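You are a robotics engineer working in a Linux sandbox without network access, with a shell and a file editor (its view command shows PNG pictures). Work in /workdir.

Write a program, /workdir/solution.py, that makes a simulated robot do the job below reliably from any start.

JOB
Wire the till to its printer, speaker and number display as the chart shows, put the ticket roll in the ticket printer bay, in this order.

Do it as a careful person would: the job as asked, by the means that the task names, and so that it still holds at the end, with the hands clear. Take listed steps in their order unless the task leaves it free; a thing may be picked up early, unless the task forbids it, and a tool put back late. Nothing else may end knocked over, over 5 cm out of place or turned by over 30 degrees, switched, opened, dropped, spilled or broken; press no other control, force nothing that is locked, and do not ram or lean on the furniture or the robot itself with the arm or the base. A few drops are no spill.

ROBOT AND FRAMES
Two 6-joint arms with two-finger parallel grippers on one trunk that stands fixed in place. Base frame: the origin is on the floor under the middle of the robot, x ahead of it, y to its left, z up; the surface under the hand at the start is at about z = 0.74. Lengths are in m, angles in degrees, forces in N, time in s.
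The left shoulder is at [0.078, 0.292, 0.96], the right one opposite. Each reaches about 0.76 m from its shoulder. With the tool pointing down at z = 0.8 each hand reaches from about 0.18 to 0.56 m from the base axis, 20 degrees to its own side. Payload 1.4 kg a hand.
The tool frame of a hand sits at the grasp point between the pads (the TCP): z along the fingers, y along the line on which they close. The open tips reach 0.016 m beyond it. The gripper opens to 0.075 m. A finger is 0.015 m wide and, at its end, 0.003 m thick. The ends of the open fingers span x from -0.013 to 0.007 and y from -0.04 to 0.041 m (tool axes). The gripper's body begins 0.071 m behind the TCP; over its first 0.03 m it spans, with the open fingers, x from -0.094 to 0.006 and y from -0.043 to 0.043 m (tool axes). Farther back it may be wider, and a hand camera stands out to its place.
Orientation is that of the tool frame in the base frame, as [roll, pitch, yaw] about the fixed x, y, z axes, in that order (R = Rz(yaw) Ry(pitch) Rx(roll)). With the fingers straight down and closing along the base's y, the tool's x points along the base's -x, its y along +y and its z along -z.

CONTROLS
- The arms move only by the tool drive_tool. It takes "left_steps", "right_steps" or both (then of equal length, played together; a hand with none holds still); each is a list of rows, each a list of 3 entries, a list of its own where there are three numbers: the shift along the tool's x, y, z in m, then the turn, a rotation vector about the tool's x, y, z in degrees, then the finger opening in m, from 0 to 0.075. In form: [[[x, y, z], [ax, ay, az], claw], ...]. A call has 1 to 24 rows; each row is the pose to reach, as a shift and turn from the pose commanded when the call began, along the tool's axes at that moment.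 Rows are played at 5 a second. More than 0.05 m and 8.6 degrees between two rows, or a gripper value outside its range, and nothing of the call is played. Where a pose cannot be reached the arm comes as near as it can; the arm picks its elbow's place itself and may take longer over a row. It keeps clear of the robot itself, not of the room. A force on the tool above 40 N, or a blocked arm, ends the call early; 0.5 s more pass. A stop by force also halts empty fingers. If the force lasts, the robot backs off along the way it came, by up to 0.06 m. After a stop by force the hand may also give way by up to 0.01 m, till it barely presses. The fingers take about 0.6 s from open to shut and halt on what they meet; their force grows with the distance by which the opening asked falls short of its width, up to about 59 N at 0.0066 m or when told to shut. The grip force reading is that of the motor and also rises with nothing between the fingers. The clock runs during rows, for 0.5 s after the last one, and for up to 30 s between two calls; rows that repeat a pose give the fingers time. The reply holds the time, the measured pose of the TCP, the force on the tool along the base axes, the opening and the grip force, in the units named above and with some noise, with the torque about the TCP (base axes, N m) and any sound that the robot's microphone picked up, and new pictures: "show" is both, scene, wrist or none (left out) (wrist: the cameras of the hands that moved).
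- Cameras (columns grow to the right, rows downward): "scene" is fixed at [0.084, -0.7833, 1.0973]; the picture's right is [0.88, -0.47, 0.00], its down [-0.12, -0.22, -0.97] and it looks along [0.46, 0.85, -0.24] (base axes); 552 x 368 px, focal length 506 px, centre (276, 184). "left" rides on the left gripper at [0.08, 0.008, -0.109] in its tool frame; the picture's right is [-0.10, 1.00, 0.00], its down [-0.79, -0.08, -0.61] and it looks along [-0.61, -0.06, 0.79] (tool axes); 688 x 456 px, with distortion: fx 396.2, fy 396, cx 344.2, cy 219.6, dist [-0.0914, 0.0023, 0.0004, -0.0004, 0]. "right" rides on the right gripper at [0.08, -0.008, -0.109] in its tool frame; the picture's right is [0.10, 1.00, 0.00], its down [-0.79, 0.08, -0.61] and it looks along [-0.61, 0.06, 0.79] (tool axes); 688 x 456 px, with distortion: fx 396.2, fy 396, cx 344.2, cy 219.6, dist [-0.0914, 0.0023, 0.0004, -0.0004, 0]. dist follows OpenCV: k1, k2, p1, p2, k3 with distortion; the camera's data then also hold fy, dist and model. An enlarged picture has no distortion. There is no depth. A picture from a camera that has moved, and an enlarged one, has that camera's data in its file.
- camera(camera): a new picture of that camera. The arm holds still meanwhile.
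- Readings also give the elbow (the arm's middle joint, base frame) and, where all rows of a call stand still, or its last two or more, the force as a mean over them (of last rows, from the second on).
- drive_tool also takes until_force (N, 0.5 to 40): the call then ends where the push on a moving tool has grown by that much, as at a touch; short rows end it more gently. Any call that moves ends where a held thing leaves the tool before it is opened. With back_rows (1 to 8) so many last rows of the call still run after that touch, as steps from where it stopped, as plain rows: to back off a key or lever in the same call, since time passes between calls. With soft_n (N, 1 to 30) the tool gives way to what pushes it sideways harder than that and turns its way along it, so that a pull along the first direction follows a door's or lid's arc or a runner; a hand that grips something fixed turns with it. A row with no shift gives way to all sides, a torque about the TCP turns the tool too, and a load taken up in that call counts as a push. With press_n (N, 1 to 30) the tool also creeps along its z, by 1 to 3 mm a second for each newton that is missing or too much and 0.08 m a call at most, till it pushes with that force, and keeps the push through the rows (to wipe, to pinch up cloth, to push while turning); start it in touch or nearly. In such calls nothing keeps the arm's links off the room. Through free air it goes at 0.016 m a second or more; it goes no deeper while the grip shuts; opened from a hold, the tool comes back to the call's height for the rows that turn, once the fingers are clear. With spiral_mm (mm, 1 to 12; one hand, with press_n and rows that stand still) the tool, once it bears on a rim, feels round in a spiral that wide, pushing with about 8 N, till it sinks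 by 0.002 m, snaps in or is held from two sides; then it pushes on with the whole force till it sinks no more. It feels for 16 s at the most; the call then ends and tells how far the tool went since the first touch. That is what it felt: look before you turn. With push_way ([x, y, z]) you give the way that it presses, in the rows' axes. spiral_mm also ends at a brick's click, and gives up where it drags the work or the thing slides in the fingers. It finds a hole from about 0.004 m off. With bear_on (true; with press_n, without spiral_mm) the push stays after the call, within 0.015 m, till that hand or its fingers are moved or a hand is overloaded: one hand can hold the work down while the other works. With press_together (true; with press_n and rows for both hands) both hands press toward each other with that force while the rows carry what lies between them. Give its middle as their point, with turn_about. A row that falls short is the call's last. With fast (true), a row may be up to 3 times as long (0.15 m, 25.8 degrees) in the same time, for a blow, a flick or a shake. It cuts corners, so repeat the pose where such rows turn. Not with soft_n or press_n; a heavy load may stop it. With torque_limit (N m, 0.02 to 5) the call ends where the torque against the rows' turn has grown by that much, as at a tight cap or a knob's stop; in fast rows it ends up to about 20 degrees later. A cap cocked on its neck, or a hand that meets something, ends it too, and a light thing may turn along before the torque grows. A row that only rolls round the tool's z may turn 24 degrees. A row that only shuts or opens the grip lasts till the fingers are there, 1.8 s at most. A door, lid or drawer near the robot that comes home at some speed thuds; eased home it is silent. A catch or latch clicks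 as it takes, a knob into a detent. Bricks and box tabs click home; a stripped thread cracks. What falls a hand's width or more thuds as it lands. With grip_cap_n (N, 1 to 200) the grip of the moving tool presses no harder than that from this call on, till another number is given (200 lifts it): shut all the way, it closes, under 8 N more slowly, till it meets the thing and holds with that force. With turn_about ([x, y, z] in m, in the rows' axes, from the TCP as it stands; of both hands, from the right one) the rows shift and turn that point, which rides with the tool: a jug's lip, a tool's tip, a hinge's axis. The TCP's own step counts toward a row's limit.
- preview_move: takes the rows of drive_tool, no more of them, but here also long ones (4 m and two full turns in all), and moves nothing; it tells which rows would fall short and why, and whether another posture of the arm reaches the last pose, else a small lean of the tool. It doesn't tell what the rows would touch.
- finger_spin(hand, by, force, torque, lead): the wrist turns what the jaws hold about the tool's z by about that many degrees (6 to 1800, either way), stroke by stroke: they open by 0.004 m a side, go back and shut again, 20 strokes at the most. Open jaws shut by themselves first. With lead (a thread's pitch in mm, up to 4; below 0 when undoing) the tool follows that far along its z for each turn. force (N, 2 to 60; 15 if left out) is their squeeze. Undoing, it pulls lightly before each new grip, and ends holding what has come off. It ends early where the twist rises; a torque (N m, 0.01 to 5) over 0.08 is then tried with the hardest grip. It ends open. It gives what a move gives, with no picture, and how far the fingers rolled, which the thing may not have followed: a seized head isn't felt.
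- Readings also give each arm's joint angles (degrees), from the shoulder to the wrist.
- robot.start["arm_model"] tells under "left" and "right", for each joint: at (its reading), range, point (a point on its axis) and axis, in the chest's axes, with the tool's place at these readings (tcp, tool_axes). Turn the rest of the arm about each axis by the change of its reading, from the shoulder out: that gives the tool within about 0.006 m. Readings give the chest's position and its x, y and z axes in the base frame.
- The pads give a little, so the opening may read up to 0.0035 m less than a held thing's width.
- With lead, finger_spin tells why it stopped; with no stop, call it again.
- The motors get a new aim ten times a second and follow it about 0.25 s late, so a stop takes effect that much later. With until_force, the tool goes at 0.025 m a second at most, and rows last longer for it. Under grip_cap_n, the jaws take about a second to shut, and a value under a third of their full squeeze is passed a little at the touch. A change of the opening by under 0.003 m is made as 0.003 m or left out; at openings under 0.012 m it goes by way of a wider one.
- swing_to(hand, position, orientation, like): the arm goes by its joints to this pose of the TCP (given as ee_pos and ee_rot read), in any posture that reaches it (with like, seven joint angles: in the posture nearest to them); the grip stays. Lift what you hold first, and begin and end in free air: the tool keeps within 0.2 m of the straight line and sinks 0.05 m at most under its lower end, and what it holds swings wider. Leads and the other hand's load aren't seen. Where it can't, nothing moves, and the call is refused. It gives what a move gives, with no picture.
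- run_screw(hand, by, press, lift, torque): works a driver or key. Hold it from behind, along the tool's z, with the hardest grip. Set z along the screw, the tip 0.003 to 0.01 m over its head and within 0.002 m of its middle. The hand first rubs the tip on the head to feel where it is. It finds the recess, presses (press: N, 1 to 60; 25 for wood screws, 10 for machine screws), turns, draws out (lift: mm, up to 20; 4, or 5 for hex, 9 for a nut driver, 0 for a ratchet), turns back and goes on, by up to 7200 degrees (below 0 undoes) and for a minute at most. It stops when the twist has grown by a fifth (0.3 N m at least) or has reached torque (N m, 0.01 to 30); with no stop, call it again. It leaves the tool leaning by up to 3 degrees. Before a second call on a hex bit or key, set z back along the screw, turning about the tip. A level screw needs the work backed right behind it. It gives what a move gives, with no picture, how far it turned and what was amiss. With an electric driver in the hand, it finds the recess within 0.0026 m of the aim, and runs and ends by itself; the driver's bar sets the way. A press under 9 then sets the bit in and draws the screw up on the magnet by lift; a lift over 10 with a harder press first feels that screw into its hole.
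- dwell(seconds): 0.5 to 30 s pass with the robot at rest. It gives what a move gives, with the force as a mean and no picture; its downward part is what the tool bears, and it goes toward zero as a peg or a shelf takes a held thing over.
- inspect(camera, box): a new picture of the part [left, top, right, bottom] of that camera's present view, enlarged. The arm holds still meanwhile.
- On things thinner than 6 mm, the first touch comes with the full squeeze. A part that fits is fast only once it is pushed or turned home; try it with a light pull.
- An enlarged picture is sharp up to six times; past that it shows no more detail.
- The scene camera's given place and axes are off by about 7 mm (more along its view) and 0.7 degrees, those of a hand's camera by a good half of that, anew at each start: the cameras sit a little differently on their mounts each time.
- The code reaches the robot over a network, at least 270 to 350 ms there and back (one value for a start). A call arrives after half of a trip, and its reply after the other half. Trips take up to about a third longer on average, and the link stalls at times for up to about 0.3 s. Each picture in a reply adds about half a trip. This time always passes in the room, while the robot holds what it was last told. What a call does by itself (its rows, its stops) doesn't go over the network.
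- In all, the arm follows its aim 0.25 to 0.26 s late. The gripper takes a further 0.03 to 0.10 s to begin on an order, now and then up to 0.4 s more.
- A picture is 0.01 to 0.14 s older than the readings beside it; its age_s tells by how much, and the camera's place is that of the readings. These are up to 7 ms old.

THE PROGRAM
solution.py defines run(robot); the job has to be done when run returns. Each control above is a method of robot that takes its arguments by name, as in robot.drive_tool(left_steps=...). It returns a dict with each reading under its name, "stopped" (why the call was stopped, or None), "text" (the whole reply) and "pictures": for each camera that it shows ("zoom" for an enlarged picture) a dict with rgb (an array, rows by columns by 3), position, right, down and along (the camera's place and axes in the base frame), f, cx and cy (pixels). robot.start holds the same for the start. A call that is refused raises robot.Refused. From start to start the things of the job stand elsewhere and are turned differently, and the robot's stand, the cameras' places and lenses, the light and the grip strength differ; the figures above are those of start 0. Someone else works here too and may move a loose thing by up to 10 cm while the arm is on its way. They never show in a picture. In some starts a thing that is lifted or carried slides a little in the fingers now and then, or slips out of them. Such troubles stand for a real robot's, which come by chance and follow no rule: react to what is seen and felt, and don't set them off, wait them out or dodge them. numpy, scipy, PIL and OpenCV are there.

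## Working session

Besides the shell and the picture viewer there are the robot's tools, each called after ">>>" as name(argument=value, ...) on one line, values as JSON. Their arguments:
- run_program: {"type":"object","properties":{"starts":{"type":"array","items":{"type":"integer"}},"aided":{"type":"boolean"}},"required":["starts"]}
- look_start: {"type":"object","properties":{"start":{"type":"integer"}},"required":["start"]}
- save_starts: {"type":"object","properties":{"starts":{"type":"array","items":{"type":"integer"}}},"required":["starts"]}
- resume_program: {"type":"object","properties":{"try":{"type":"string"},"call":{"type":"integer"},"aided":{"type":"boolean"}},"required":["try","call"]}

Start 0 reads:
time_s: 0.0
left_ee_pos: [0.2797, 0.1845, 1.0049]
left_ee_rot: [180.0, 0.3, 179.9]
left_force: [0.1, -0.1, -0.3]
left_moment: [0.01, 0.0, -0.02]
left_width: 0.075
left_grip_force: 0.1
left_joint angles: [23.8, 3.4, 0.0, 95.4, 80.9, 90.1, 23.7]
left_elbow: [0.0919, 0.2861, 1.2241]
right_ee_pos: [0.2923, -0.4072, 1.0028]
right_ee_rot: [-179.6, -0.3, 179.9]
right_force: [0.9, -1.0, -0.7]
right_moment: [-0.02, 0.02, 0.01]
right_width: 0.075
right_grip_force: 0.1
right_joint angles: [-21.0, 5.6, 0.0, 93.6, 81.0, 90.5, -20.9]
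right_elbow: [0.1029, -0.3163, 1.223]
chest position: [0.0001, -0.0001, 0.96]
chest axes: [[1.0, 0.0, 0.0], [0.0, 1.0, 0.0], [0.0, 0.0, 1.0]]
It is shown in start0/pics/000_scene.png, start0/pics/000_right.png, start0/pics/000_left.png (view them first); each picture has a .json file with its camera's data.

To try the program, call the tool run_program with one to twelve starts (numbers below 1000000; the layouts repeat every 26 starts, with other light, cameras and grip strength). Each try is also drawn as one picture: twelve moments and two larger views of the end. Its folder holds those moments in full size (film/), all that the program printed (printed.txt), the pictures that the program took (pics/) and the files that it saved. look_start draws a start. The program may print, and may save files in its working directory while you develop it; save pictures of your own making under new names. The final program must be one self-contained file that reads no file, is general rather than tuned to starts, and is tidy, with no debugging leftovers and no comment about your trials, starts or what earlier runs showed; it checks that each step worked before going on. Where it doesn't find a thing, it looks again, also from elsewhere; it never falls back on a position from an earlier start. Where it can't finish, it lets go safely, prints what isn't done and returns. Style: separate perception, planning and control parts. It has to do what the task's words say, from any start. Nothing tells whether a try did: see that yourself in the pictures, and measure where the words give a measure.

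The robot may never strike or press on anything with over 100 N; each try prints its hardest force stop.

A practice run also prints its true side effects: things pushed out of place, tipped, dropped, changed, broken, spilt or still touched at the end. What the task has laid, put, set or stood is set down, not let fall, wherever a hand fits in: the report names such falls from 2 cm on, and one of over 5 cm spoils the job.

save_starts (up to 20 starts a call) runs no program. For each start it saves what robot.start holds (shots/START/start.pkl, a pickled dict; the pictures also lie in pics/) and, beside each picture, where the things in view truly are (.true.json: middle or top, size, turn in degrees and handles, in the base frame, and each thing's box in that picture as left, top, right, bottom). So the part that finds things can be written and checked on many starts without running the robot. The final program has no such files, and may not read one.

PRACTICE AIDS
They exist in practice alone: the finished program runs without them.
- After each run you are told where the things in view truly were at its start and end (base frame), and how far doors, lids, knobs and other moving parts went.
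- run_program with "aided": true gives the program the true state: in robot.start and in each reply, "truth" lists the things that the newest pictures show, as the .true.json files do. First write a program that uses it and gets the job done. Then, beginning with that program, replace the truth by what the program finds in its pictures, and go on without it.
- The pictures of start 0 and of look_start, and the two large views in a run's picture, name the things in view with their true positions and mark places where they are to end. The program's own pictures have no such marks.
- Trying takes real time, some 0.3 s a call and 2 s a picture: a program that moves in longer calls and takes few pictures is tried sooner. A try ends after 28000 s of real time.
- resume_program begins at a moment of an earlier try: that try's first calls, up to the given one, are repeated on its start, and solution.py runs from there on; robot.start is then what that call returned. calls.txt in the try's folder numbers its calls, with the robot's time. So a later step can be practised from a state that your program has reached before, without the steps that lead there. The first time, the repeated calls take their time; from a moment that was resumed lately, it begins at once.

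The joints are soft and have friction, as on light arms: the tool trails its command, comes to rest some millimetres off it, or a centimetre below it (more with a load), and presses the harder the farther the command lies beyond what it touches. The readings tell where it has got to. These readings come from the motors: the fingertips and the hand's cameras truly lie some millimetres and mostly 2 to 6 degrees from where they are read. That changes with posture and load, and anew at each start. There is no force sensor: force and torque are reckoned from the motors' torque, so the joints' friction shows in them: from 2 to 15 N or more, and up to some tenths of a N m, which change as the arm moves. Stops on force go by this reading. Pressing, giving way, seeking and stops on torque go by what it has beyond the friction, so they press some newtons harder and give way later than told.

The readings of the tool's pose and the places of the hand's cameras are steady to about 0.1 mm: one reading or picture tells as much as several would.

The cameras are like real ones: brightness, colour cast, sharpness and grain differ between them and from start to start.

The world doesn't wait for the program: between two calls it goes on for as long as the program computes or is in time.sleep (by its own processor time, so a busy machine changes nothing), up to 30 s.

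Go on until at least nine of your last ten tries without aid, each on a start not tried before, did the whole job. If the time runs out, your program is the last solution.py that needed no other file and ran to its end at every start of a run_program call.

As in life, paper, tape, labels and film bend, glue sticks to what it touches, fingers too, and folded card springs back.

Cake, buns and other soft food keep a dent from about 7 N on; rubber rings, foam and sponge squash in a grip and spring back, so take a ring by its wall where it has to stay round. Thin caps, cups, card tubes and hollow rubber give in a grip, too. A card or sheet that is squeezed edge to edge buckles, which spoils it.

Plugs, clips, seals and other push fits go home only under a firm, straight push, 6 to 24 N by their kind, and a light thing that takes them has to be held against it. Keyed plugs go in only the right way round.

```bash
cd /workdir; ls -laR . | head -50; cat start0/pics/*.json; nproc; free -g; python3 -V; python3 -c "import cv2, scipy, numpy; print(cv2.__version__, scipy.__version__, numpy.__version__)"
```

```text
.:
total 16
drwxr-xr-x  4 agent agent 4096 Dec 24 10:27 .
drwxr-xr-x 22 root  root  4096 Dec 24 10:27 ..
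drwxr-xr-x  2 agent agent 4096 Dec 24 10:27 pics
drwxr-xr-x  3 agent agent 4096 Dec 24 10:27 start0

./pics:
total 8
drwxr-xr-x 2 agent agent 4096 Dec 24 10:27 .
drwxr-xr-x 4 agent agent 4096 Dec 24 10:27 ..

./start0:
total 12
drwxr-xr-x 3 agent agent 4096 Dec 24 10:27 .
drwxr-xr-x 4 agent agent 4096 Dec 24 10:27 ..
drwxr-xr-x 2 agent agent 4096 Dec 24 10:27 pics

./start0/pics:
total 1164
drwxr-xr-x 2 agent agent   4096 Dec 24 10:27 .
drwxr-xr-x 3 agent agent   4096 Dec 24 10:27 ..
-rw-r--r-- 1 agent agent    277 Jan  1  1970 000_left.json
-rw-r--r-- 1 agent agent 460960 Jan  1  1970 000_left.png
-rw-r--r-- 1 agent agent    279 Jan  1  1970 000_right.json
-rw-r--r-- 1 agent agent 390199 Jan  1  1970 000_right.png
-rw-r--r-- 1 agent agent    198 Jan  1  1970 000_scene.json
-rw-r--r-- 1 agent agent 313663 Jan  1  1970 000_scene.png
{"position": [0.1994, 0.1924, 1.1145], "right": [0.0977, 0.9953, 0.0015], "down": [0.7849, -0.078, 0.6146], "along": [0.6118, -0.0589, -0.7888], "f": 396.2, "cx": 344.2, "cy": 219.6, "fy": 396.0, "dist": [-0.0914, 0.0023, 0.0004, -0.0004, 0], "model": "radial", "age_s": 0.043}{"position": [0.2133, -0.4134, 1.1122], "right": [-0.0973, 0.9952, -0.0047], "down": [0.7912, 0.0802, 0.6063], "along": [0.6038, 0.0553, -0.7952], "f": 396.2, "cx": 344.2, "cy": 219.6, "fy": 396.0, "dist": [-0.0914, 0.0023, 0.0004, -0.0004, 0], "model": "radial", "age_s": 0.028}{"position": [0.084, -0.7833, 1.0973], "right": [0.8807, -0.4737, 0.0], "down": [-0.1159, -0.2156, -0.9696], "along": [0.4592, 0.8539, -0.2448], "f": 505.5, "cx": 276.0, "cy": 184.0, "age_s": 0.096}2
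               total        used        free      shared  buff/cache   available
Mem:               3           0           3           0           0           3
Swap:              0           0           0
Python 3.13.15
4.12.0 1.16.1 2.3.5
```

View /workdir/start0/pics/000_scene.png

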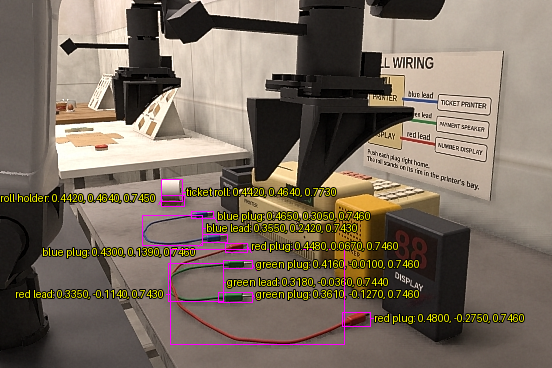

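View /workdir/start0/pics/000_right.png

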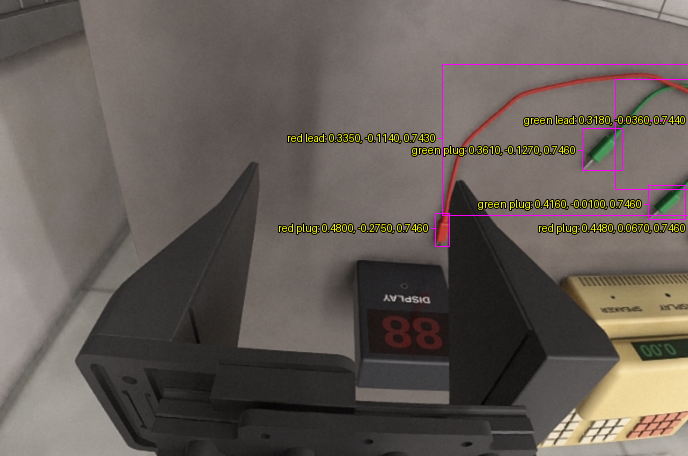

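View /workdir/start0/pics/000_left.png

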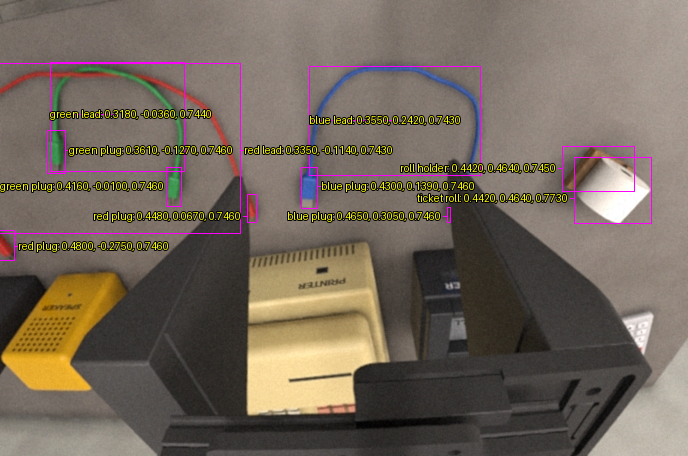

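>>> save_starts(starts=[0,1,2,3,4,5,6,7,8,9,10,11,12,13,14,15,16,17,18,19])

```text
shots/0: start.pkl, pics/000_scene.true.json, pics/000_right.true.json, pics/000_left.true.json
shots/1: start.pkl, pics/000_scene.true.json, pics/000_right.true.json, pics/000_left.true.json
shots/2: start.pkl, pics/000_scene.true.json, pics/000_right.true.json, pics/000_left.true.json
shots/3: start.pkl, pics/000_scene.true.json, pics/000_right.true.json, pics/000_left.true.json
shots/4: start.pkl, pics/000_scene.true.json, pics/000_right.true.json, pics/000_left.true.json
shots/5: start.pkl, pics/000_scene.true.json, pics/000_right.true.json, pics/000_left.true.json
shots/6: start.pkl, pics/000_scene.true.json, pics/000_right.true.json, pics/000_left.true.json
shots/7: start.pkl, pics/000_scene.true.json, pics/000_right.true.json, pics/000_left.true.json
shots/8: start.pkl, pics/000_scene.true.json, pics/000_right.true.json, pics/000_left.true.json
shots/9: start.pkl, pics/000_scene.true.json, pics/000_right.true.json, pics/000_left.true.json
shots/10: start.pkl, pics/000_scene.true.json, pics/000_right.true.json, pics/000_left.true.json
shots/11: start.pkl, pics/000_scene.true.json, pics/000_right.true.json, pics/000_left.true.json
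shots/12: start.pkl, pics/000_scene.true.json, pics/000_right.true.json, pics/000_left.true.json
shots/13: start.pkl, pics/000_scene.true.json, pics/000_right.true.json, pics/000_left.true.json
shots/14: start.pkl, pics/000_scene.true.json, pics/000_right.true.json, pics/000_left.true.json
shots/15: start.pkl, pics/000_scene.true.json, pics/000_right.true.json, pics/000_left.true.json
shots/16: start.pkl, pics/000_scene.true.json, pics/000_right.true.json, pics/000_left.true.json
shots/17: start.pkl, pics/000_scene.true.json, pics/000_right.true.json, pics/000_left.true.json
shots/18: start.pkl, pics/000_scene.true.json, pics/000_right.true.json, pics/000_left.true.json
shots/19: start.pkl, pics/000_scene.true.json, pics/000_right.true.json, pics/000_left.true.json
```

>>> look_start(start=1)

```text
time_s: 0.0
left_ee_pos: [0.2918, 0.1621, 1.0049]
left_ee_rot: [-179.9, 0.0, 179.9]
left_force: [0.0, 0.5, -0.7]
left_moment: [0.01, 0.01, -0.03]
left_width: 0.075
left_grip_force: 0.1
left_joint angles: [26.5, 8.1, 0.0, 90.2, 81.7, 89.9, 26.4]
left_elbow: [0.111, 0.2739, 1.221]
right_ee_pos: [0.2778, -0.436, 1.0057]
right_ee_rot: [-179.4, 0.1, 179.8]
right_force: [0.6, -0.7, 0.4]
right_moment: [-0.02, 0.01, 0.02]
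right_width: 0.075
right_grip_force: 0.0
right_joint angles: [-27.2, 4.9, 0.0, 93.7, 81.1, 90.5, -27.0]
right_elbow: [0.0979, -0.3189, 1.223]
chest position: [0.0, -0.0001, 0.96]
chest axes: [[1.0, 0.0, 0.0], [0.0, 1.0, 0.0], [0.0, 0.0, 1.0]]
pictures: runs/002_start1/pics/000_scene.png, runs/002_start1/pics/000_right.png, runs/002_start1/pics/000_left.png
```

>>> save_starts(starts=[20,21,22,23,24,25,26,27,28,29,30,31,32,33,34,35,36,37,38,39])

```text
shots/20: start.pkl, pics/000_scene.true.json, pics/000_right.true.json, pics/000_left.true.json
shots/21: start.pkl, pics/000_scene.true.json, pics/000_right.true.json, pics/000_left.true.json
shots/22: start.pkl, pics/000_scene.true.json, pics/000_right.true.json, pics/000_left.true.json
shots/23: start.pkl, pics/000_scene.true.json, pics/000_right.true.json, pics/000_left.true.json
shots/24: start.pkl, pics/000_scene.true.json, pics/000_right.true.json, pics/000_left.true.json
shots/25: start.pkl, pics/000_scene.true.json, pics/000_right.true.json, pics/000_left.true.json
shots/26: start.pkl, pics/000_scene.true.json, pics/000_right.true.json, pics/000_left.true.json
shots/27: start.pkl, pics/000_scene.true.json, pics/000_right.true.json, pics/000_left.true.json
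shots/28: start.pkl, pics/000_scene.true.json, pics/000_right.true.json, pics/000_left.true.json
shots/29: start.pkl, pics/000_scene.true.json, pics/000_right.true.json, pics/000_left.true.json
shots/30: start.pkl, pics/000_scene.true.json, pics/000_right.true.json, pics/000_left.true.json
shots/31: start.pkl, pics/000_scene.true.json, pics/000_right.true.json, pics/000_left.true.json
shots/32: start.pkl, pics/000_scene.true.json, pics/000_right.true.json, pics/000_left.true.json
shots/33: start.pkl, pics/000_scene.true.json, pics/000_right.true.json, pics/000_left.true.json
shots/34: start.pkl, pics/000_scene.true.json, pics/000_right.true.json, pics/000_left.true.json
shots/35: start.pkl, pics/000_scene.true.json, pics/000_right.true.json, pics/000_left.true.json
shots/36: start.pkl, pics/000_scene.true.json, pics/000_right.true.json, pics/000_left.true.json
shots/37: start.pkl, pics/000_scene.true.json, pics/000_right.true.json, pics/000_left.true.json
shots/38: start.pkl, pics/000_scene.true.json, pics/000_right.true.json, pics/000_left.true.json
shots/39: start.pkl, pics/000_scene.true.json, pics/000_right.true.json, pics/000_left.true.json
```

```bash
cd /workdir; ls shots/0 shots/0/pics; for c in scene right left; do echo $c; python3 -c "
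import json
d=json.load(open('shots/0/pics/000_$c.true.json'))
print(json.dumps(d)[:6000])
"; done; python3 -c "
import pickle
d=pickle.load(open('shots/0/start.pkl','rb'))
for k,v in d.items():
    if k=='pictures':
        for kk,vv in v.items(): print(kk,{a:(b if a!='rgb' else b.shape) for a,b in vv.items()})
    else: print(k,v)
"
```

```text
shots/0:
pics
start.pkl

shots/0/pics:
000_left.json
000_left.png
000_left.true.json
000_right.json
000_right.png
000_right.true.json
000_scene.json
000_scene.png
000_scene.true.json
scene
{"time_s": 0.0, "things": [{"name": "blue lead", "centre": [0.355, 0.242, 0.743], "corners": [[0.348, 0.312, 0.742], [0.316, 0.188, 0.742], [0.407, 0.144, 0.746], [0.442, 0.31, 0.746]], "top_z": 0.746, "box": [142, 215, 202, 245]}, {"name": "blue plug", "centre": [0.43, 0.139, 0.746], "size": [0.016, 0.012, 0.051], "yaw": -102.0, "tilt": 90, "foot_top_z": [0.74, 0.752], "box": [202, 234, 227, 242]}, {"name": "blue plug", "centre": [0.465, 0.305, 0.746], "size": [0.016, 0.012, 0.051], "yaw": -102.0, "tilt": 90, "foot_top_z": [0.74, 0.752], "box": [191, 211, 213, 218]}, {"name": "green lead", "centre": [0.318, -0.036, 0.744], "corners": [[0.327, 0.015, 0.744], [0.284, -0.075, 0.742], [0.339, -0.117, 0.746], [0.394, 0.0, 0.746]], "top_z": 0.746, "box": [168, 263, 223, 301]}, {"name": "green plug", "centre": [0.416, -0.01, 0.746], "size": [0.012, 0.012, 0.052], "yaw": -115.0, "tilt": 90, "foot_top_z": [0.74, 0.752], "box": [223, 260, 252, 268]}, {"name": "green plug", "centre": [0.361, -0.127, 0.746], "size": [0.012, 0.012, 0.052], "yaw": -114.0, "tilt": 90, "foot_top_z": [0.74, 0.752], "box": [218, 292, 252, 302]}, {"name": "red lead", "centre": [0.335, -0.114, 0.743], "corners": [[0.426, 0.065, 0.746], [0.321, 0.038, 0.742], [0.321, -0.239, 0.742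], [0.458, -0.276, 0.746]], "top_z": 0.747, "box": [170, 249, 344, 344]}, {"name": "red plug", "centre": [0.448, 0.067, 0.746], "size": [0.012, 0.012, 0.048], "yaw": -86.0, "tilt": 90, "foot_top_z": [0.74, 0.752], "box": [225, 243, 247, 252]}, {"name": "red plug", "centre": [0.48, -0.275, 0.746], "size": [0.012, 0.012, 0.048], "yaw": -87.0, "tilt": 90, "foot_top_z": [0.74, 0.752], "box": [342, 312, 370, 326]}, {"name": "ticket roll", "centre": [0.442, 0.464, 0.773], "size": [0.044, 0.058, 0.058], "yaw": -27.0, "tilt": 2, "foot_top_z": [0.743, 0.803], "box": [161, 179, 182, 201]}, {"name": "roll holder", "centre": [0.442, 0.464, 0.745], "size": [0.05, 0.06, 0.011], "yaw": -27.0, "tilt": 0, "foot_top_z": [0.74, 0.751], "box": [161, 195, 184, 206]}]}
right
{"time_s": 0.0, "things": [{"name": "blue lead", "centre": [0.355, 0.242, 0.743], "corners": [[0.348, 0.312, 0.742], [0.316, 0.188, 0.742], [0.407, 0.144, 0.746], [0.442, 0.31, 0.746]], "top_z": 0.746}, {"name": "blue plug", "centre": [0.43, 0.139, 0.746], "size": [0.016, 0.012, 0.051], "yaw": -102.0, "tilt": 90, "foot_top_z": [0.74, 0.752]}, {"name": "blue plug", "centre": [0.465, 0.305, 0.746], "size": [0.016, 0.012, 0.051], "yaw": -102.0, "tilt": 90, "foot_top_z": [0.74, 0.752]}, {"name": "green lead", "centre": [0.318, -0.036, 0.744], "corners": [[0.327, 0.015, 0.744], [0.284, -0.075, 0.742], [0.339, -0.117, 0.746], [0.394, 0.0, 0.746]], "top_z": 0.746, "box": [615, 79, 719, 189]}, {"name": "green plug", "centre": [0.416, -0.01, 0.746], "size": [0.012, 0.012, 0.052], "yaw": -115.0, "tilt": 90, "foot_top_z": [0.74, 0.752], "box": [648, 185, 685, 219]}, {"name": "green plug", "centre": [0.361, -0.127, 0.746], "size": [0.012, 0.012, 0.052], "yaw": -114.0, "tilt": 90, "foot_top_z": [0.74, 0.752], "box": [582, 128, 622, 170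]}, {"name": "red lead", "centre": [0.335, -0.114, 0.743], "corners": [[0.426, 0.065, 0.746], [0.321, 0.038, 0.742], [0.321, -0.239, 0.742], [0.458, -0.276, 0.746]], "top_z": 0.747, "box": [442, 64, 719, 215]}, {"name": "red plug", "centre": [0.448, 0.067, 0.746], "size": [0.012, 0.012, 0.048], "yaw": -86.0, "tilt": 90, "foot_top_z": [0.74, 0.752], "box": [691, 213, 712, 244]}, {"name": "red plug", "centre": [0.48, -0.275, 0.746], "size": [0.012, 0.012, 0.048], "yaw": -87.0, "tilt": 90, "foot_top_z": [0.74, 0.752], "box": [435, 213, 449, 246]}, {"name": "ticket roll", "centre": [0.442, 0.464, 0.773], "size": [0.044, 0.058, 0.058], "yaw": -27.0, "tilt": 2, "foot_top_z": [0.743, 0.803]}, {"name": "roll holder", "centre": [0.442, 0.464, 0.745], "size": [0.05, 0.06, 0.011], "yaw": -27.0, "tilt": 0, "foot_top_z": [0.74, 0.751]}]}
left
{"time_s": 0.0, "things": [{"name": "blue lead", "centre": [0.355, 0.242, 0.743], "corners": [[0.348, 0.312, 0.742], [0.316, 0.188, 0.742], [0.407, 0.144, 0.746], [0.442, 0.31, 0.746]], "top_z": 0.746, "box": [309, 66, 480, 175]}, {"name": "blue plug", "centre": [0.43, 0.139, 0.746], "size": [0.016, 0.012, 0.051], "yaw": -102.0, "tilt": 90, "foot_top_z": [0.74, 0.752], "box": [301, 167, 317, 208]}, {"name": "blue plug", "centre": [0.465, 0.305, 0.746], "size": [0.016, 0.012, 0.051], "yaw": -102.0, "tilt": 90, "foot_top_z": [0.74, 0.752], "box": [447, 207, 450, 222]}, {"name": "green lead", "centre": [0.318, -0.036, 0.744], "corners": [[0.327, 0.015, 0.744], [0.284, -0.075, 0.742], [0.339, -0.117, 0.746], [0.394, 0.0, 0.746]], "top_z": 0.746, "box": [50, 62, 184, 171]}, {"name": "green plug", "centre": [0.416, -0.01, 0.746], "size": [0.012, 0.012, 0.052], "yaw": -115.0, "tilt": 90, "foot_top_z": [0.74, 0.752], "box": [166, 167, 181, 206]}, {"name":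 "green plug", "centre": [0.361, -0.127, 0.746], "size": [0.012, 0.012, 0.052], "yaw": -114.0, "tilt": 90, "foot_top_z": [0.74, 0.752], "box": [47, 130, 65, 173]}, {"name": "red lead", "centre": [0.335, -0.114, 0.743], "corners": [[0.426, 0.065, 0.746], [0.321, 0.038, 0.742], [0.321, -0.239, 0.742], [0.458, -0.276, 0.746]], "top_z": 0.747, "box": [-32, 63, 240, 233]}, {"name": "red plug", "centre": [0.448, 0.067, 0.746], "size": [0.012, 0.012, 0.048], "yaw": -86.0, "tilt": 90, "foot_top_z": [0.74, 0.752], "box": [247, 194, 256, 222]}, {"name": "red plug", "centre": [0.48, -0.275, 0.746], "size": [0.012, 0.012, 0.048], "yaw": -87.0, "tilt": 90, "foot_top_z": [0.74, 0.752], "box": [-11, 230, 14, 260]}, {"name": "ticket roll", "centre": [0.442, 0.464, 0.773], "size": [0.044, 0.058, 0.058], "yaw": -27.0, "tilt": 2, "foot_top_z": [0.743, 0.803], "box": [574, 157, 651, 223]}, {"name": "roll holder", "centre": [0.442, 0.464, 0.745], "size": [0.05, 0.06, 0.011], "yaw": -27.0, "tilt": 0, "foot_top_z": [0.74, 0.751], "box": [562, 146, 634, 191]}]}
stopped None
text time_s: 0.0
left_ee_pos: [0.2797, 0.1845, 1.0049]
left_ee_rot: [180.0, 0.3, 179.9]
left_force: [0.1, -0.1, -0.3]
left_moment: [0.01, 0.0, -0.02]
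left_width: 0.075
left_grip_force: 0.1
left_joint angles: [23.8, 3.4, 0.0, 95.4, 80.9, 90.1, 23.7]
left_elbow: [0.0919, 0.2861, 1.2241]
right_ee_pos: [0.2923, -0.4072, 1.0028]
right_ee_rot: [-179.6, -0.3, 179.9]
right_force: [0.9, -1.0, -0.7]
right_moment: [-0.02, 0.02, 0.01]
right_width: 0.075
right_grip_force: 0.1
right_joint angles: [-21.0, 5.6, 0.0, 93.6, 81.0, 90.5, -20.9]
right_elbow: [0.1029, -0.3163, 1.223]
chest position: [0.0001, -0.0001, 0.96]
chest axes: [[1.0, 0.0, 0.0], [0.0, 1.0, 0.0], [0.0, 0.0, 1.0]]
time_s 0.0
left_ee_pos [0.2797, 0.1845, 1.0049]
left_ee_rot [180.0, 0.3, 179.9]
left_force [0.1, -0.1, -0.3]
left_moment [0.01, 0.0, -0.02]
left_width 0.075
left_grip_force 0.1
left_joint angles [23.8, 3.4, 0.0, 95.4, 80.9, 90.1, 23.7]
left_elbow [0.0919, 0.2861, 1.2241]
right_ee_pos [0.2923, -0.4072, 1.0028]
right_ee_rot [-179.6, -0.3, 179.9]
right_force [0.9, -1.0, -0.7]
right_moment [-0.02, 0.02, 0.01]
right_width 0.075
right_grip_force 0.1
right_joint angles [-21.0, 5.6, 0.0, 93.6, 81.0, 90.5, -20.9]
right_elbow [0.1029, -0.3163, 1.223]
chest position [0.0001, -0.0001, 0.96]
chest axes [[1.0, 0.0, 0.0], [0.0, 1.0, 0.0], [0.0, 0.0, 1.0]]
scene {'position': array([ 0.084 , -0.7833,  1.0973]), 'right': array([ 0.8807, -0.4737,  0.    ]), 'down': array([-0.1159, -0.2156, -0.9696]), 'along': array([ 0.4592,  0.8539, -0.2448]), 'f': 505.5, 'cx': 276.0, 'cy': 184.0, 'age_s': 0.096, 'rgb': (368, 552, 3)}
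right {'position': array([ 0.2133, -0.4134,  1.1122]), 'right': array([-0.0973,  0.9952, -0.0047]), 'down': array([0.7912, 0.0802, 0.6063]), 'along': array([ 0.6038,  0.0553, -0.7952]), 'f': 396.2, 'cx': 344.2, 'cy': 219.6, 'fy': 396.0, 'dist': array([-0.0914,  0.0023,  0.0004, -0.0004,  0.    ]), 'model': 'radial', 'age_s': 0.028, 'rgb': (456, 688, 3)}
left {'position': array([0.1994, 0.1924, 1.1145]), 'right': array([0.0977, 0.9953, 0.0015]), 'down': array([ 0.7849, -0.078 ,  0.6146]), 'along': array([ 0.6118, -0.0589, -0.7888]), 'f': 396.2, 'cx': 344.2, 'cy': 219.6, 'fy': 396.0, 'dist': array([-0.0914,  0.0023,  0.0004, -0.0004,  0.    ]), 'model': 'radial', 'age_s': 0.043, 'rgb': (456, 688, 3)}
arm_model {'left': {'at': [23.77, 3.36, 0.0, 95.42, 80.94, 90.12, 23.66], 'range': [[-148.0, 173.0], [-88.0, 118.0], [0.0, 0.0], [2.0, 175.0], [-88.0, 88.0], [2.0, 178.0], [-118.0, 118.0]], 'point': [[0.06, 0.3, -0.0409], [0.0783, 0.2919, 0.0], [0.0783, 0.2919, 0.0], [0.0925, 0.2857, 0.2635], [0.3224, 0.1844, 0.2854], [0.3589, 0.1684, 0.2116], [0.323, 0.1843, 0.1761]], 'axis': [[0.0, 0.0, -1.0], [0.403, 0.9152, 0.0], [0.0, 0.0, 0.0], [0.403, 0.9152, 0.0], [0.403, 0.9152, 0.0], [0.9152, -0.403, 0.0048], [-0.0053, 0.0001, 1.0]], 'slides': [False, False, False, False, False, False, False], 'tcp': [0.2796, 0.1844, 0.0449], 'tool_axes': [[-1.0, 0.0018, -0.0053], [0.0018, 1.0, -0.0001], [0.0053, -0.0001, -1.0]]}, 'right': {'at': [-20.98, 5.57, 0.0, 93.62, 80.95, 90.46, -20.86], 'range': [[-148.0, 173.0], [-88.0, 118.0], [0.0, 0.0], [2.0, 175.0], [-88.0, 88.0], [2.0, 178.0], [-118.0, 118.0]], 'point': [[0.06, -0.3, -0.0409], [0.0787, -0.3071, 0.0], [0.0787, -0.3071, 0.0], [0.1026, -0.3163, 0.2628], [0.3374, -0.4063, 0.2828], [0.3741, -0.4204, 0.2087], [0.337, -0.4065, 0.1735]], 'axis':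 [[0.0, 0.0, 1.0], [0.358, 0.9337, 0.0], [0.0, 0.0, 0.0], [0.358, 0.9337, 0.0], [0.358, 0.9337, 0.0], [-0.9337, 0.358, 0.0025], [-0.0053, -0.0066, -1.0]], 'slides': [False, False, False, False, False, False, False], 'tcp': [0.2923, -0.4073, 0.0428], 'tool_axes': [[-1.0, 0.002, 0.0052], [0.0019, 1.0, -0.0066], [-0.0053, -0.0066, -1.0]]}}
```

```bash
cd /workdir; mkdir -p dev; cat > dev/montage.py <<'E'
import sys, cv2, numpy as np
def montage(ims, cols, out, scale=1.0, labels=None):
    ims=[cv2.imread(i) if isinstance(i,str) else i for i in ims]
    ims=[cv2.resize(i,None,fx=scale,fy=scale,interpolation=cv2.INTER_AREA if scale<1 else cv2.INTER_CUBIC) for i in ims]
    h=max(i.shape[0] for i in ims); w=max(i.shape[1] for i in ims)
    rows=(len(ims)+cols-1)//cols
    M=np.zeros((rows*h,cols*w,3),np.uint8)
    for k,i in enumerate(ims):
        r,c=divmod(k,cols); 
        i=i.copy()
        if labels: cv2.putText(i,str(labels[k]),(5,20),0,0.6,(0,255,255),2)
        M[r*h:r*h+i.shape[0],c*w:c*w+i.shape[1]]=i
    cv2.imwrite(out,M)
if __name__=='__main__':
    out=sys.argv[1]; cols=int(sys.argv[2]); scale=float(sys.argv[3])
    fs=sys.argv[4:]
    montage(fs,cols,out,scale,[f.split('/')[-1][:-4] if 'shots' not in f else f.split('/')[1] for f in fs])
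E
python3 dev/montage.py dev/m0.png 3 1 $(for i in 0 1 2 3 4 5 6 7 8; do echo shots/$i/pics/000_scene.png; done)
python3 dev/montage.py dev/m1.png 3 1 $(for i in 9 10 11 12 13 14 15 16 17; do echo shots/$i/pics/000_scene.png; done)
python3 dev/montage.py dev/m2.png 3 1 $(for i in 18 19 20 21 22 23 24 25 26; do echo shots/$i/pics/000_scene.png; done)

```

```text
(no output)
```

View /workdir/dev/m0.png

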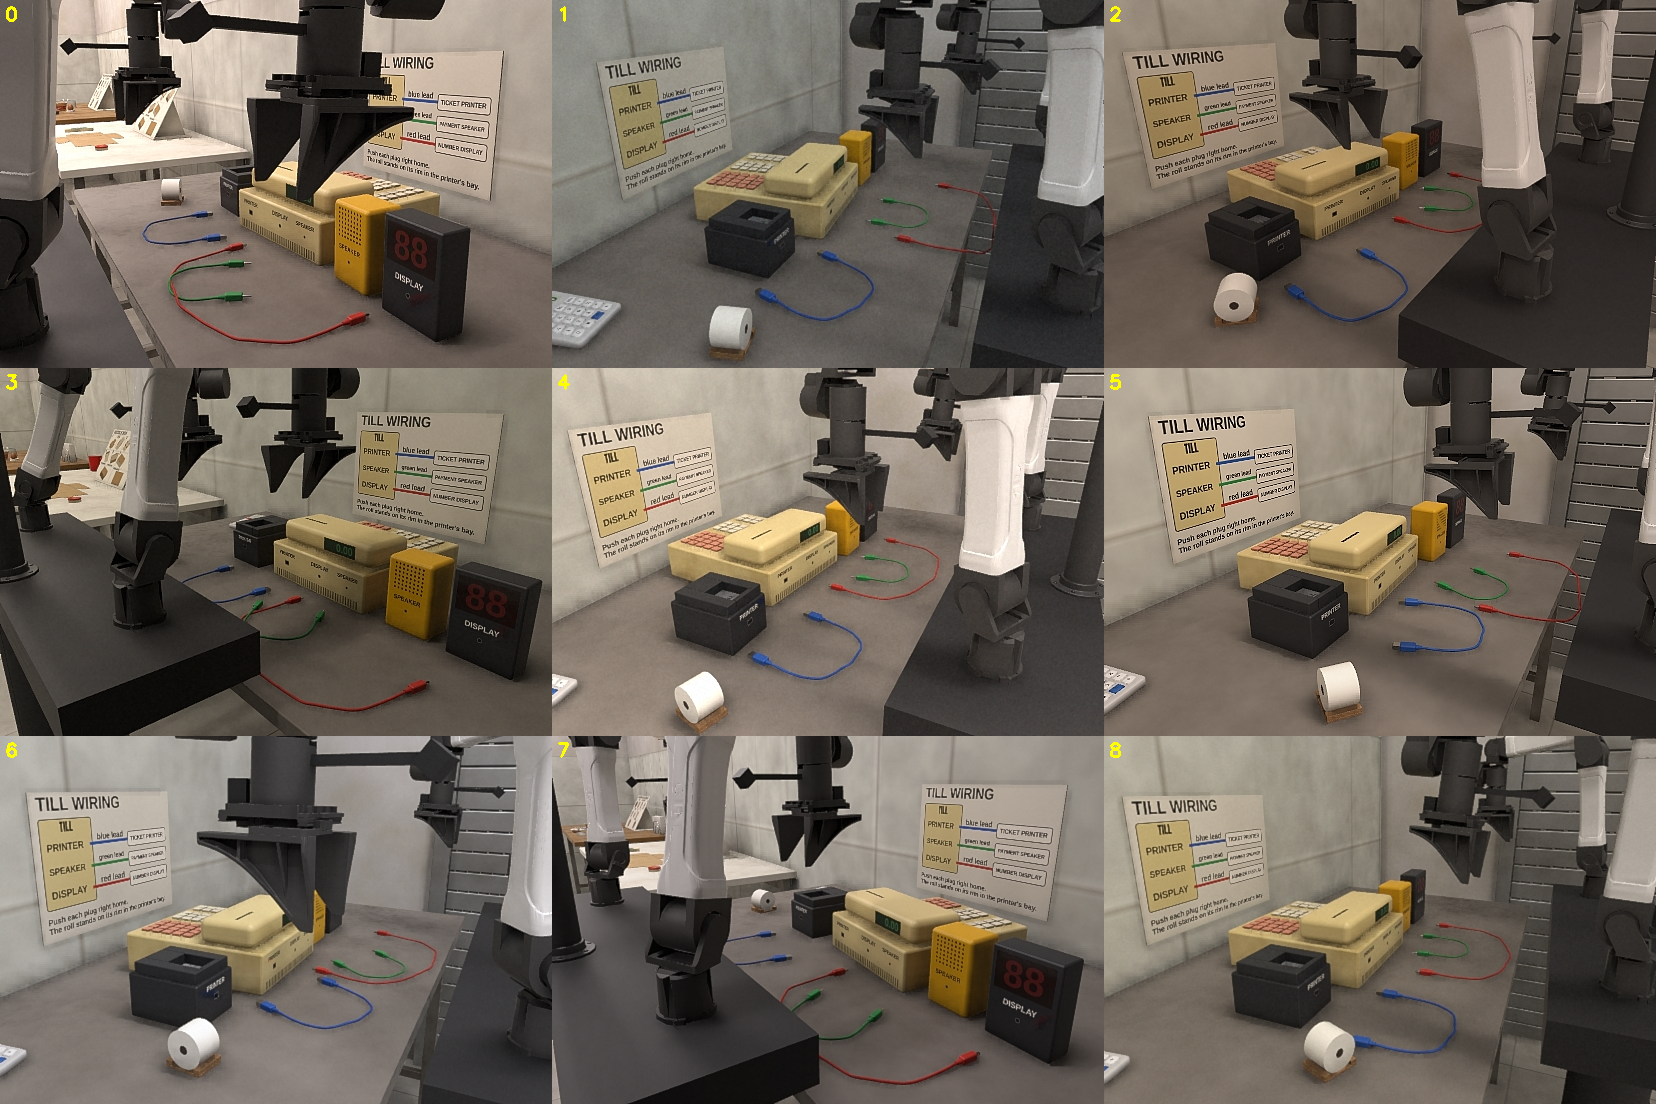

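View /workdir/dev/m1.png

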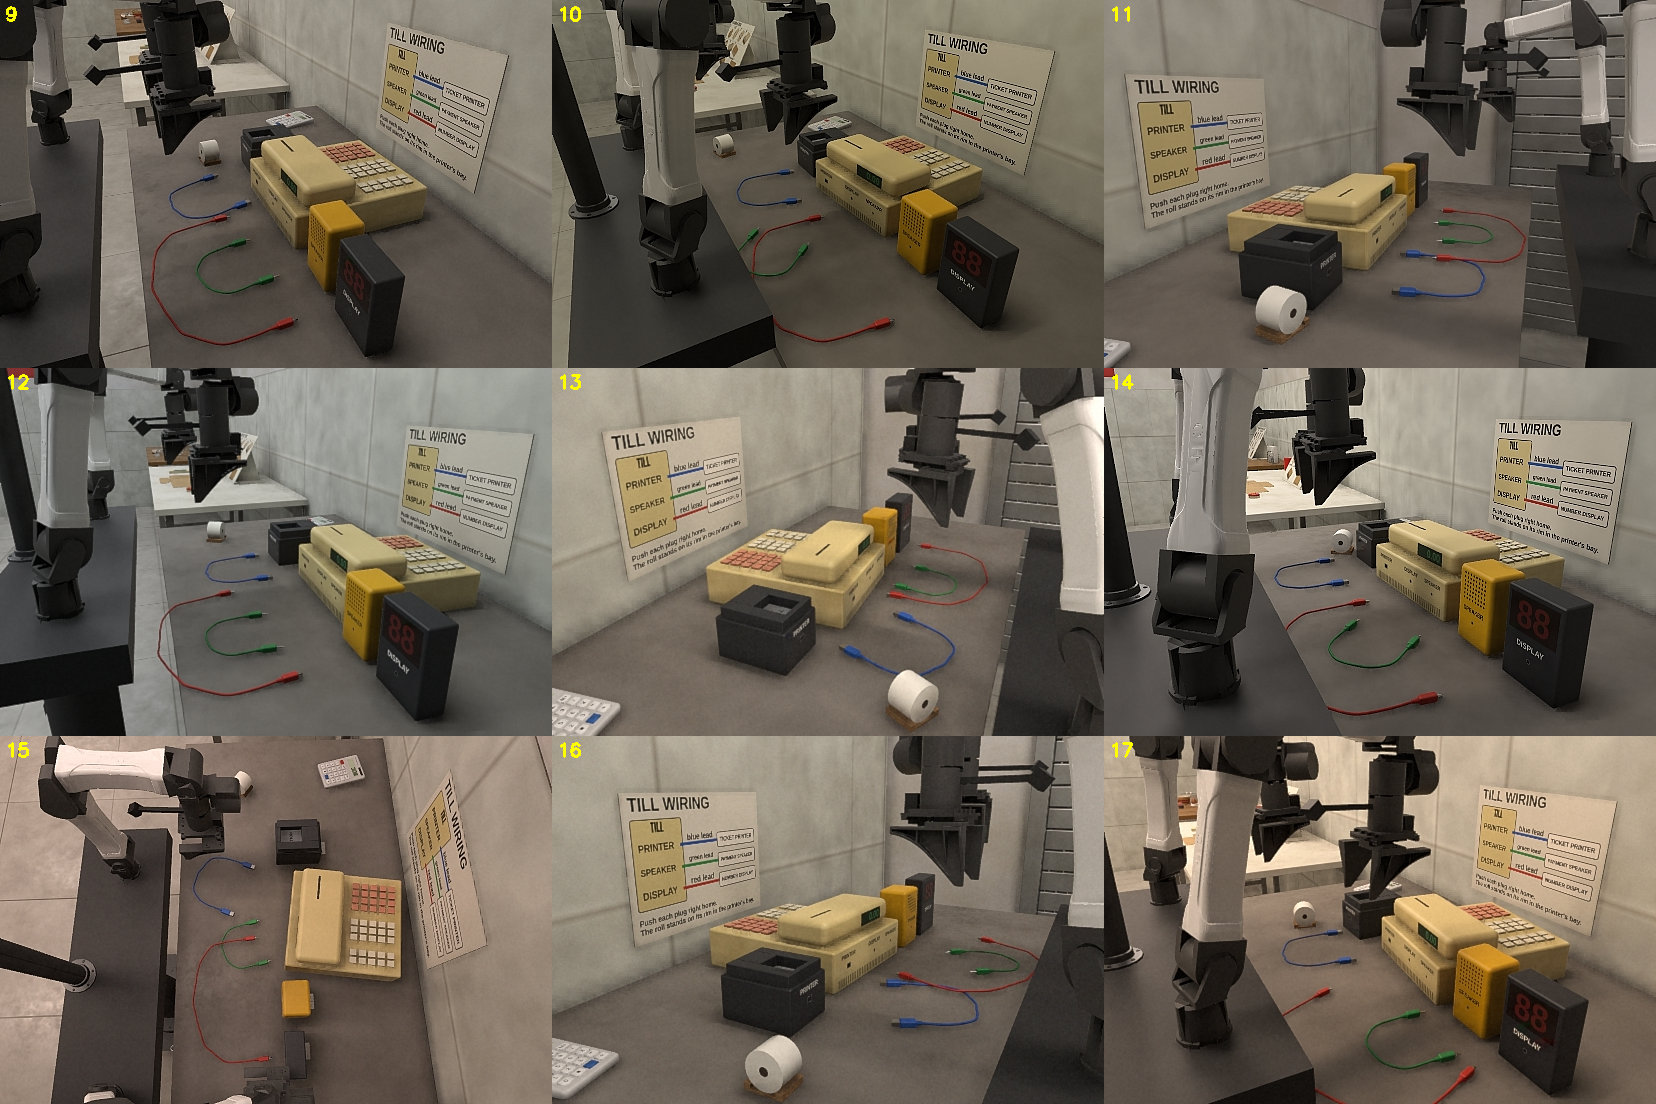

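View /workdir/dev/m2.png

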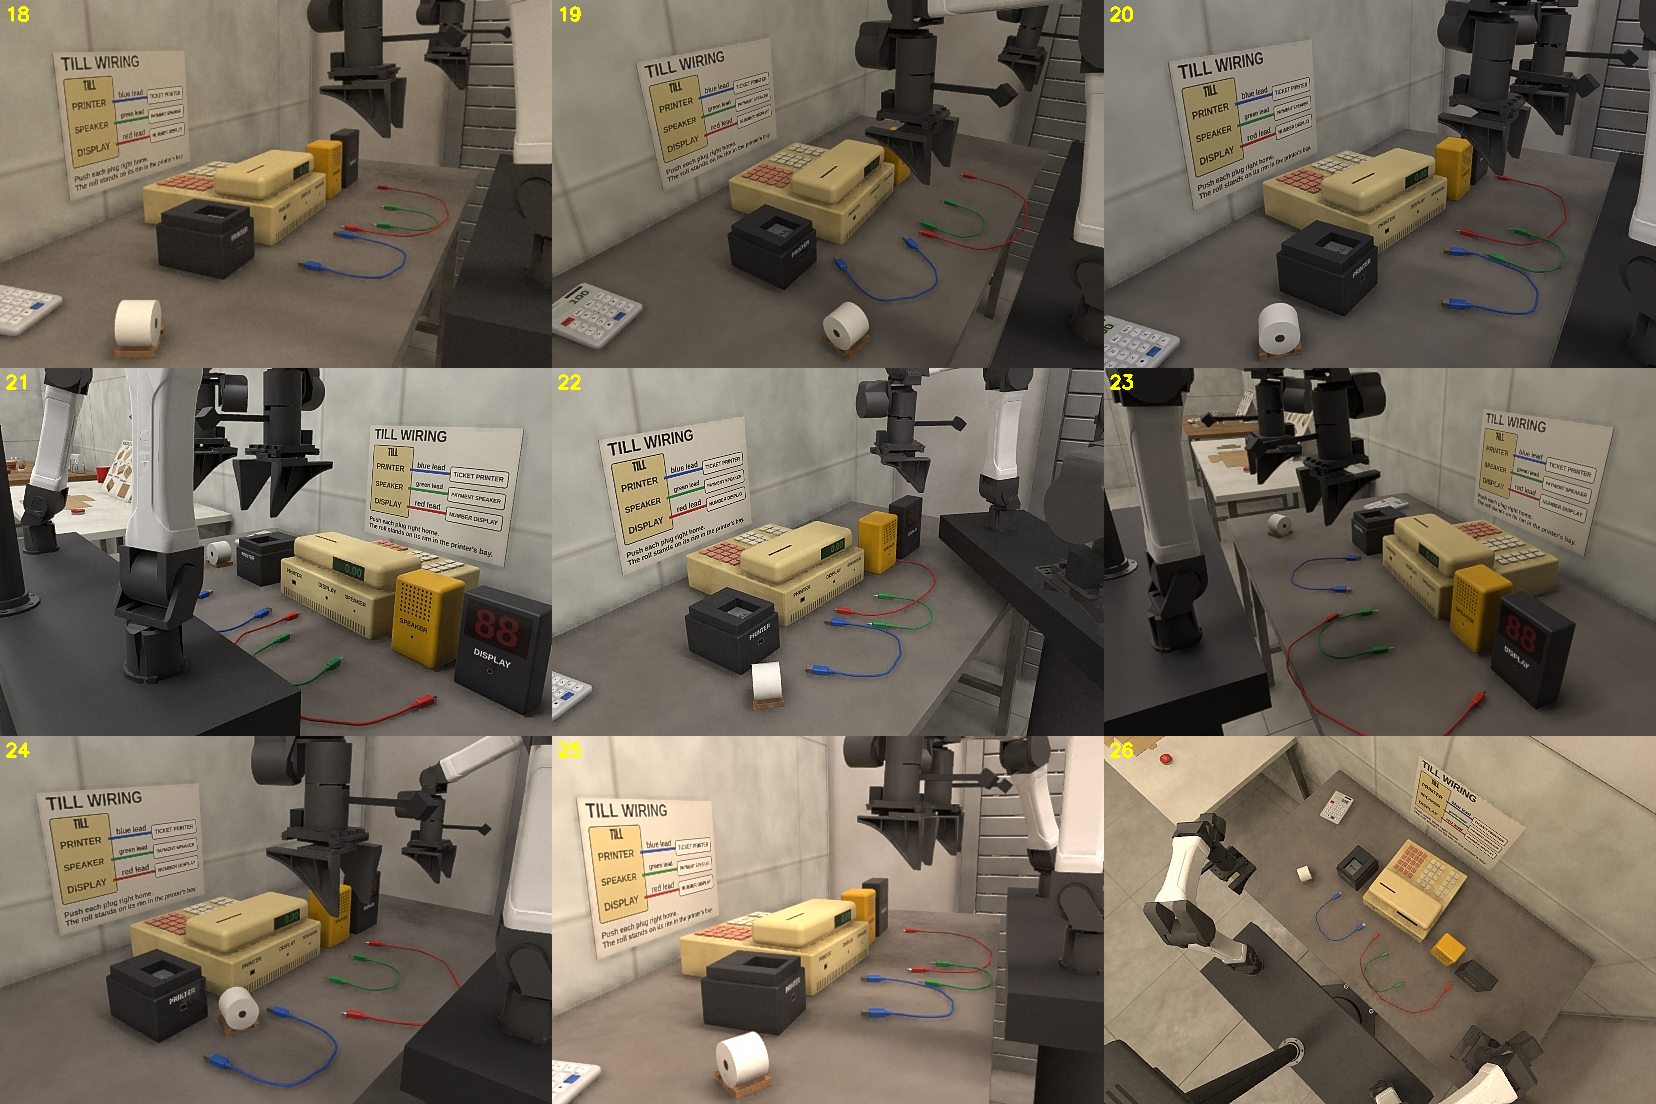

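```bash
cd /workdir; python3 - <<'E'
import json,pickle,numpy as np
for s in range(40):
    th={}
    L=[]
    for c in ['scene','left','right']:
        d=json.load(open(f'shots/{s}/pics/000_{c}.true.json'))
        if len(d['things'])>len(L): L=d['things']
    st=pickle.load(open(f'shots/{s}/start.pkl','rb'))
    out=[]
    for t in L:
        if 'plug' in t['name'] or 'ticket' in t['name']:
            out.append(f"{t['name'][0]}({t['centre'][0]:.2f},{t['centre'][1]:.2f},{t['yaw']+(90 if 'plug' in t['name'] else 0):.0f})")
        elif 'lead' in t['name'] or 'holder' in t['name']: pass
        else: out.append(t['name'])
    print(s,f"z={L[1]['foot_top_z'][0]}",' '.join(out), 'chest',st['chest position'][2], 'L',np.round(st['left_ee_pos'],2),'R',np.round(st['right_ee_pos'],2))
E
python3 dev/montage.py dev/m0.png 3 0.8 $(for i in 1 2 3 4 5 22; do echo shots/$i/pics/000_left.png shots/$i/pics/000_right.png; done)
```

```text
0 z=0.74 b(0.43,0.14,-12) b(0.47,0.30,-12) g(0.42,-0.01,-25) g(0.36,-0.13,-24) r(0.45,0.07,4) r(0.48,-0.28,3) t(0.44,0.46,-27) chest 0.96 L [0.28 0.18 1.  ] R [ 0.29 -0.41  1.  ]Traceback (most recent call last):
  File "<stdin>", line 12, in <module>
KeyError: 'centre'
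```

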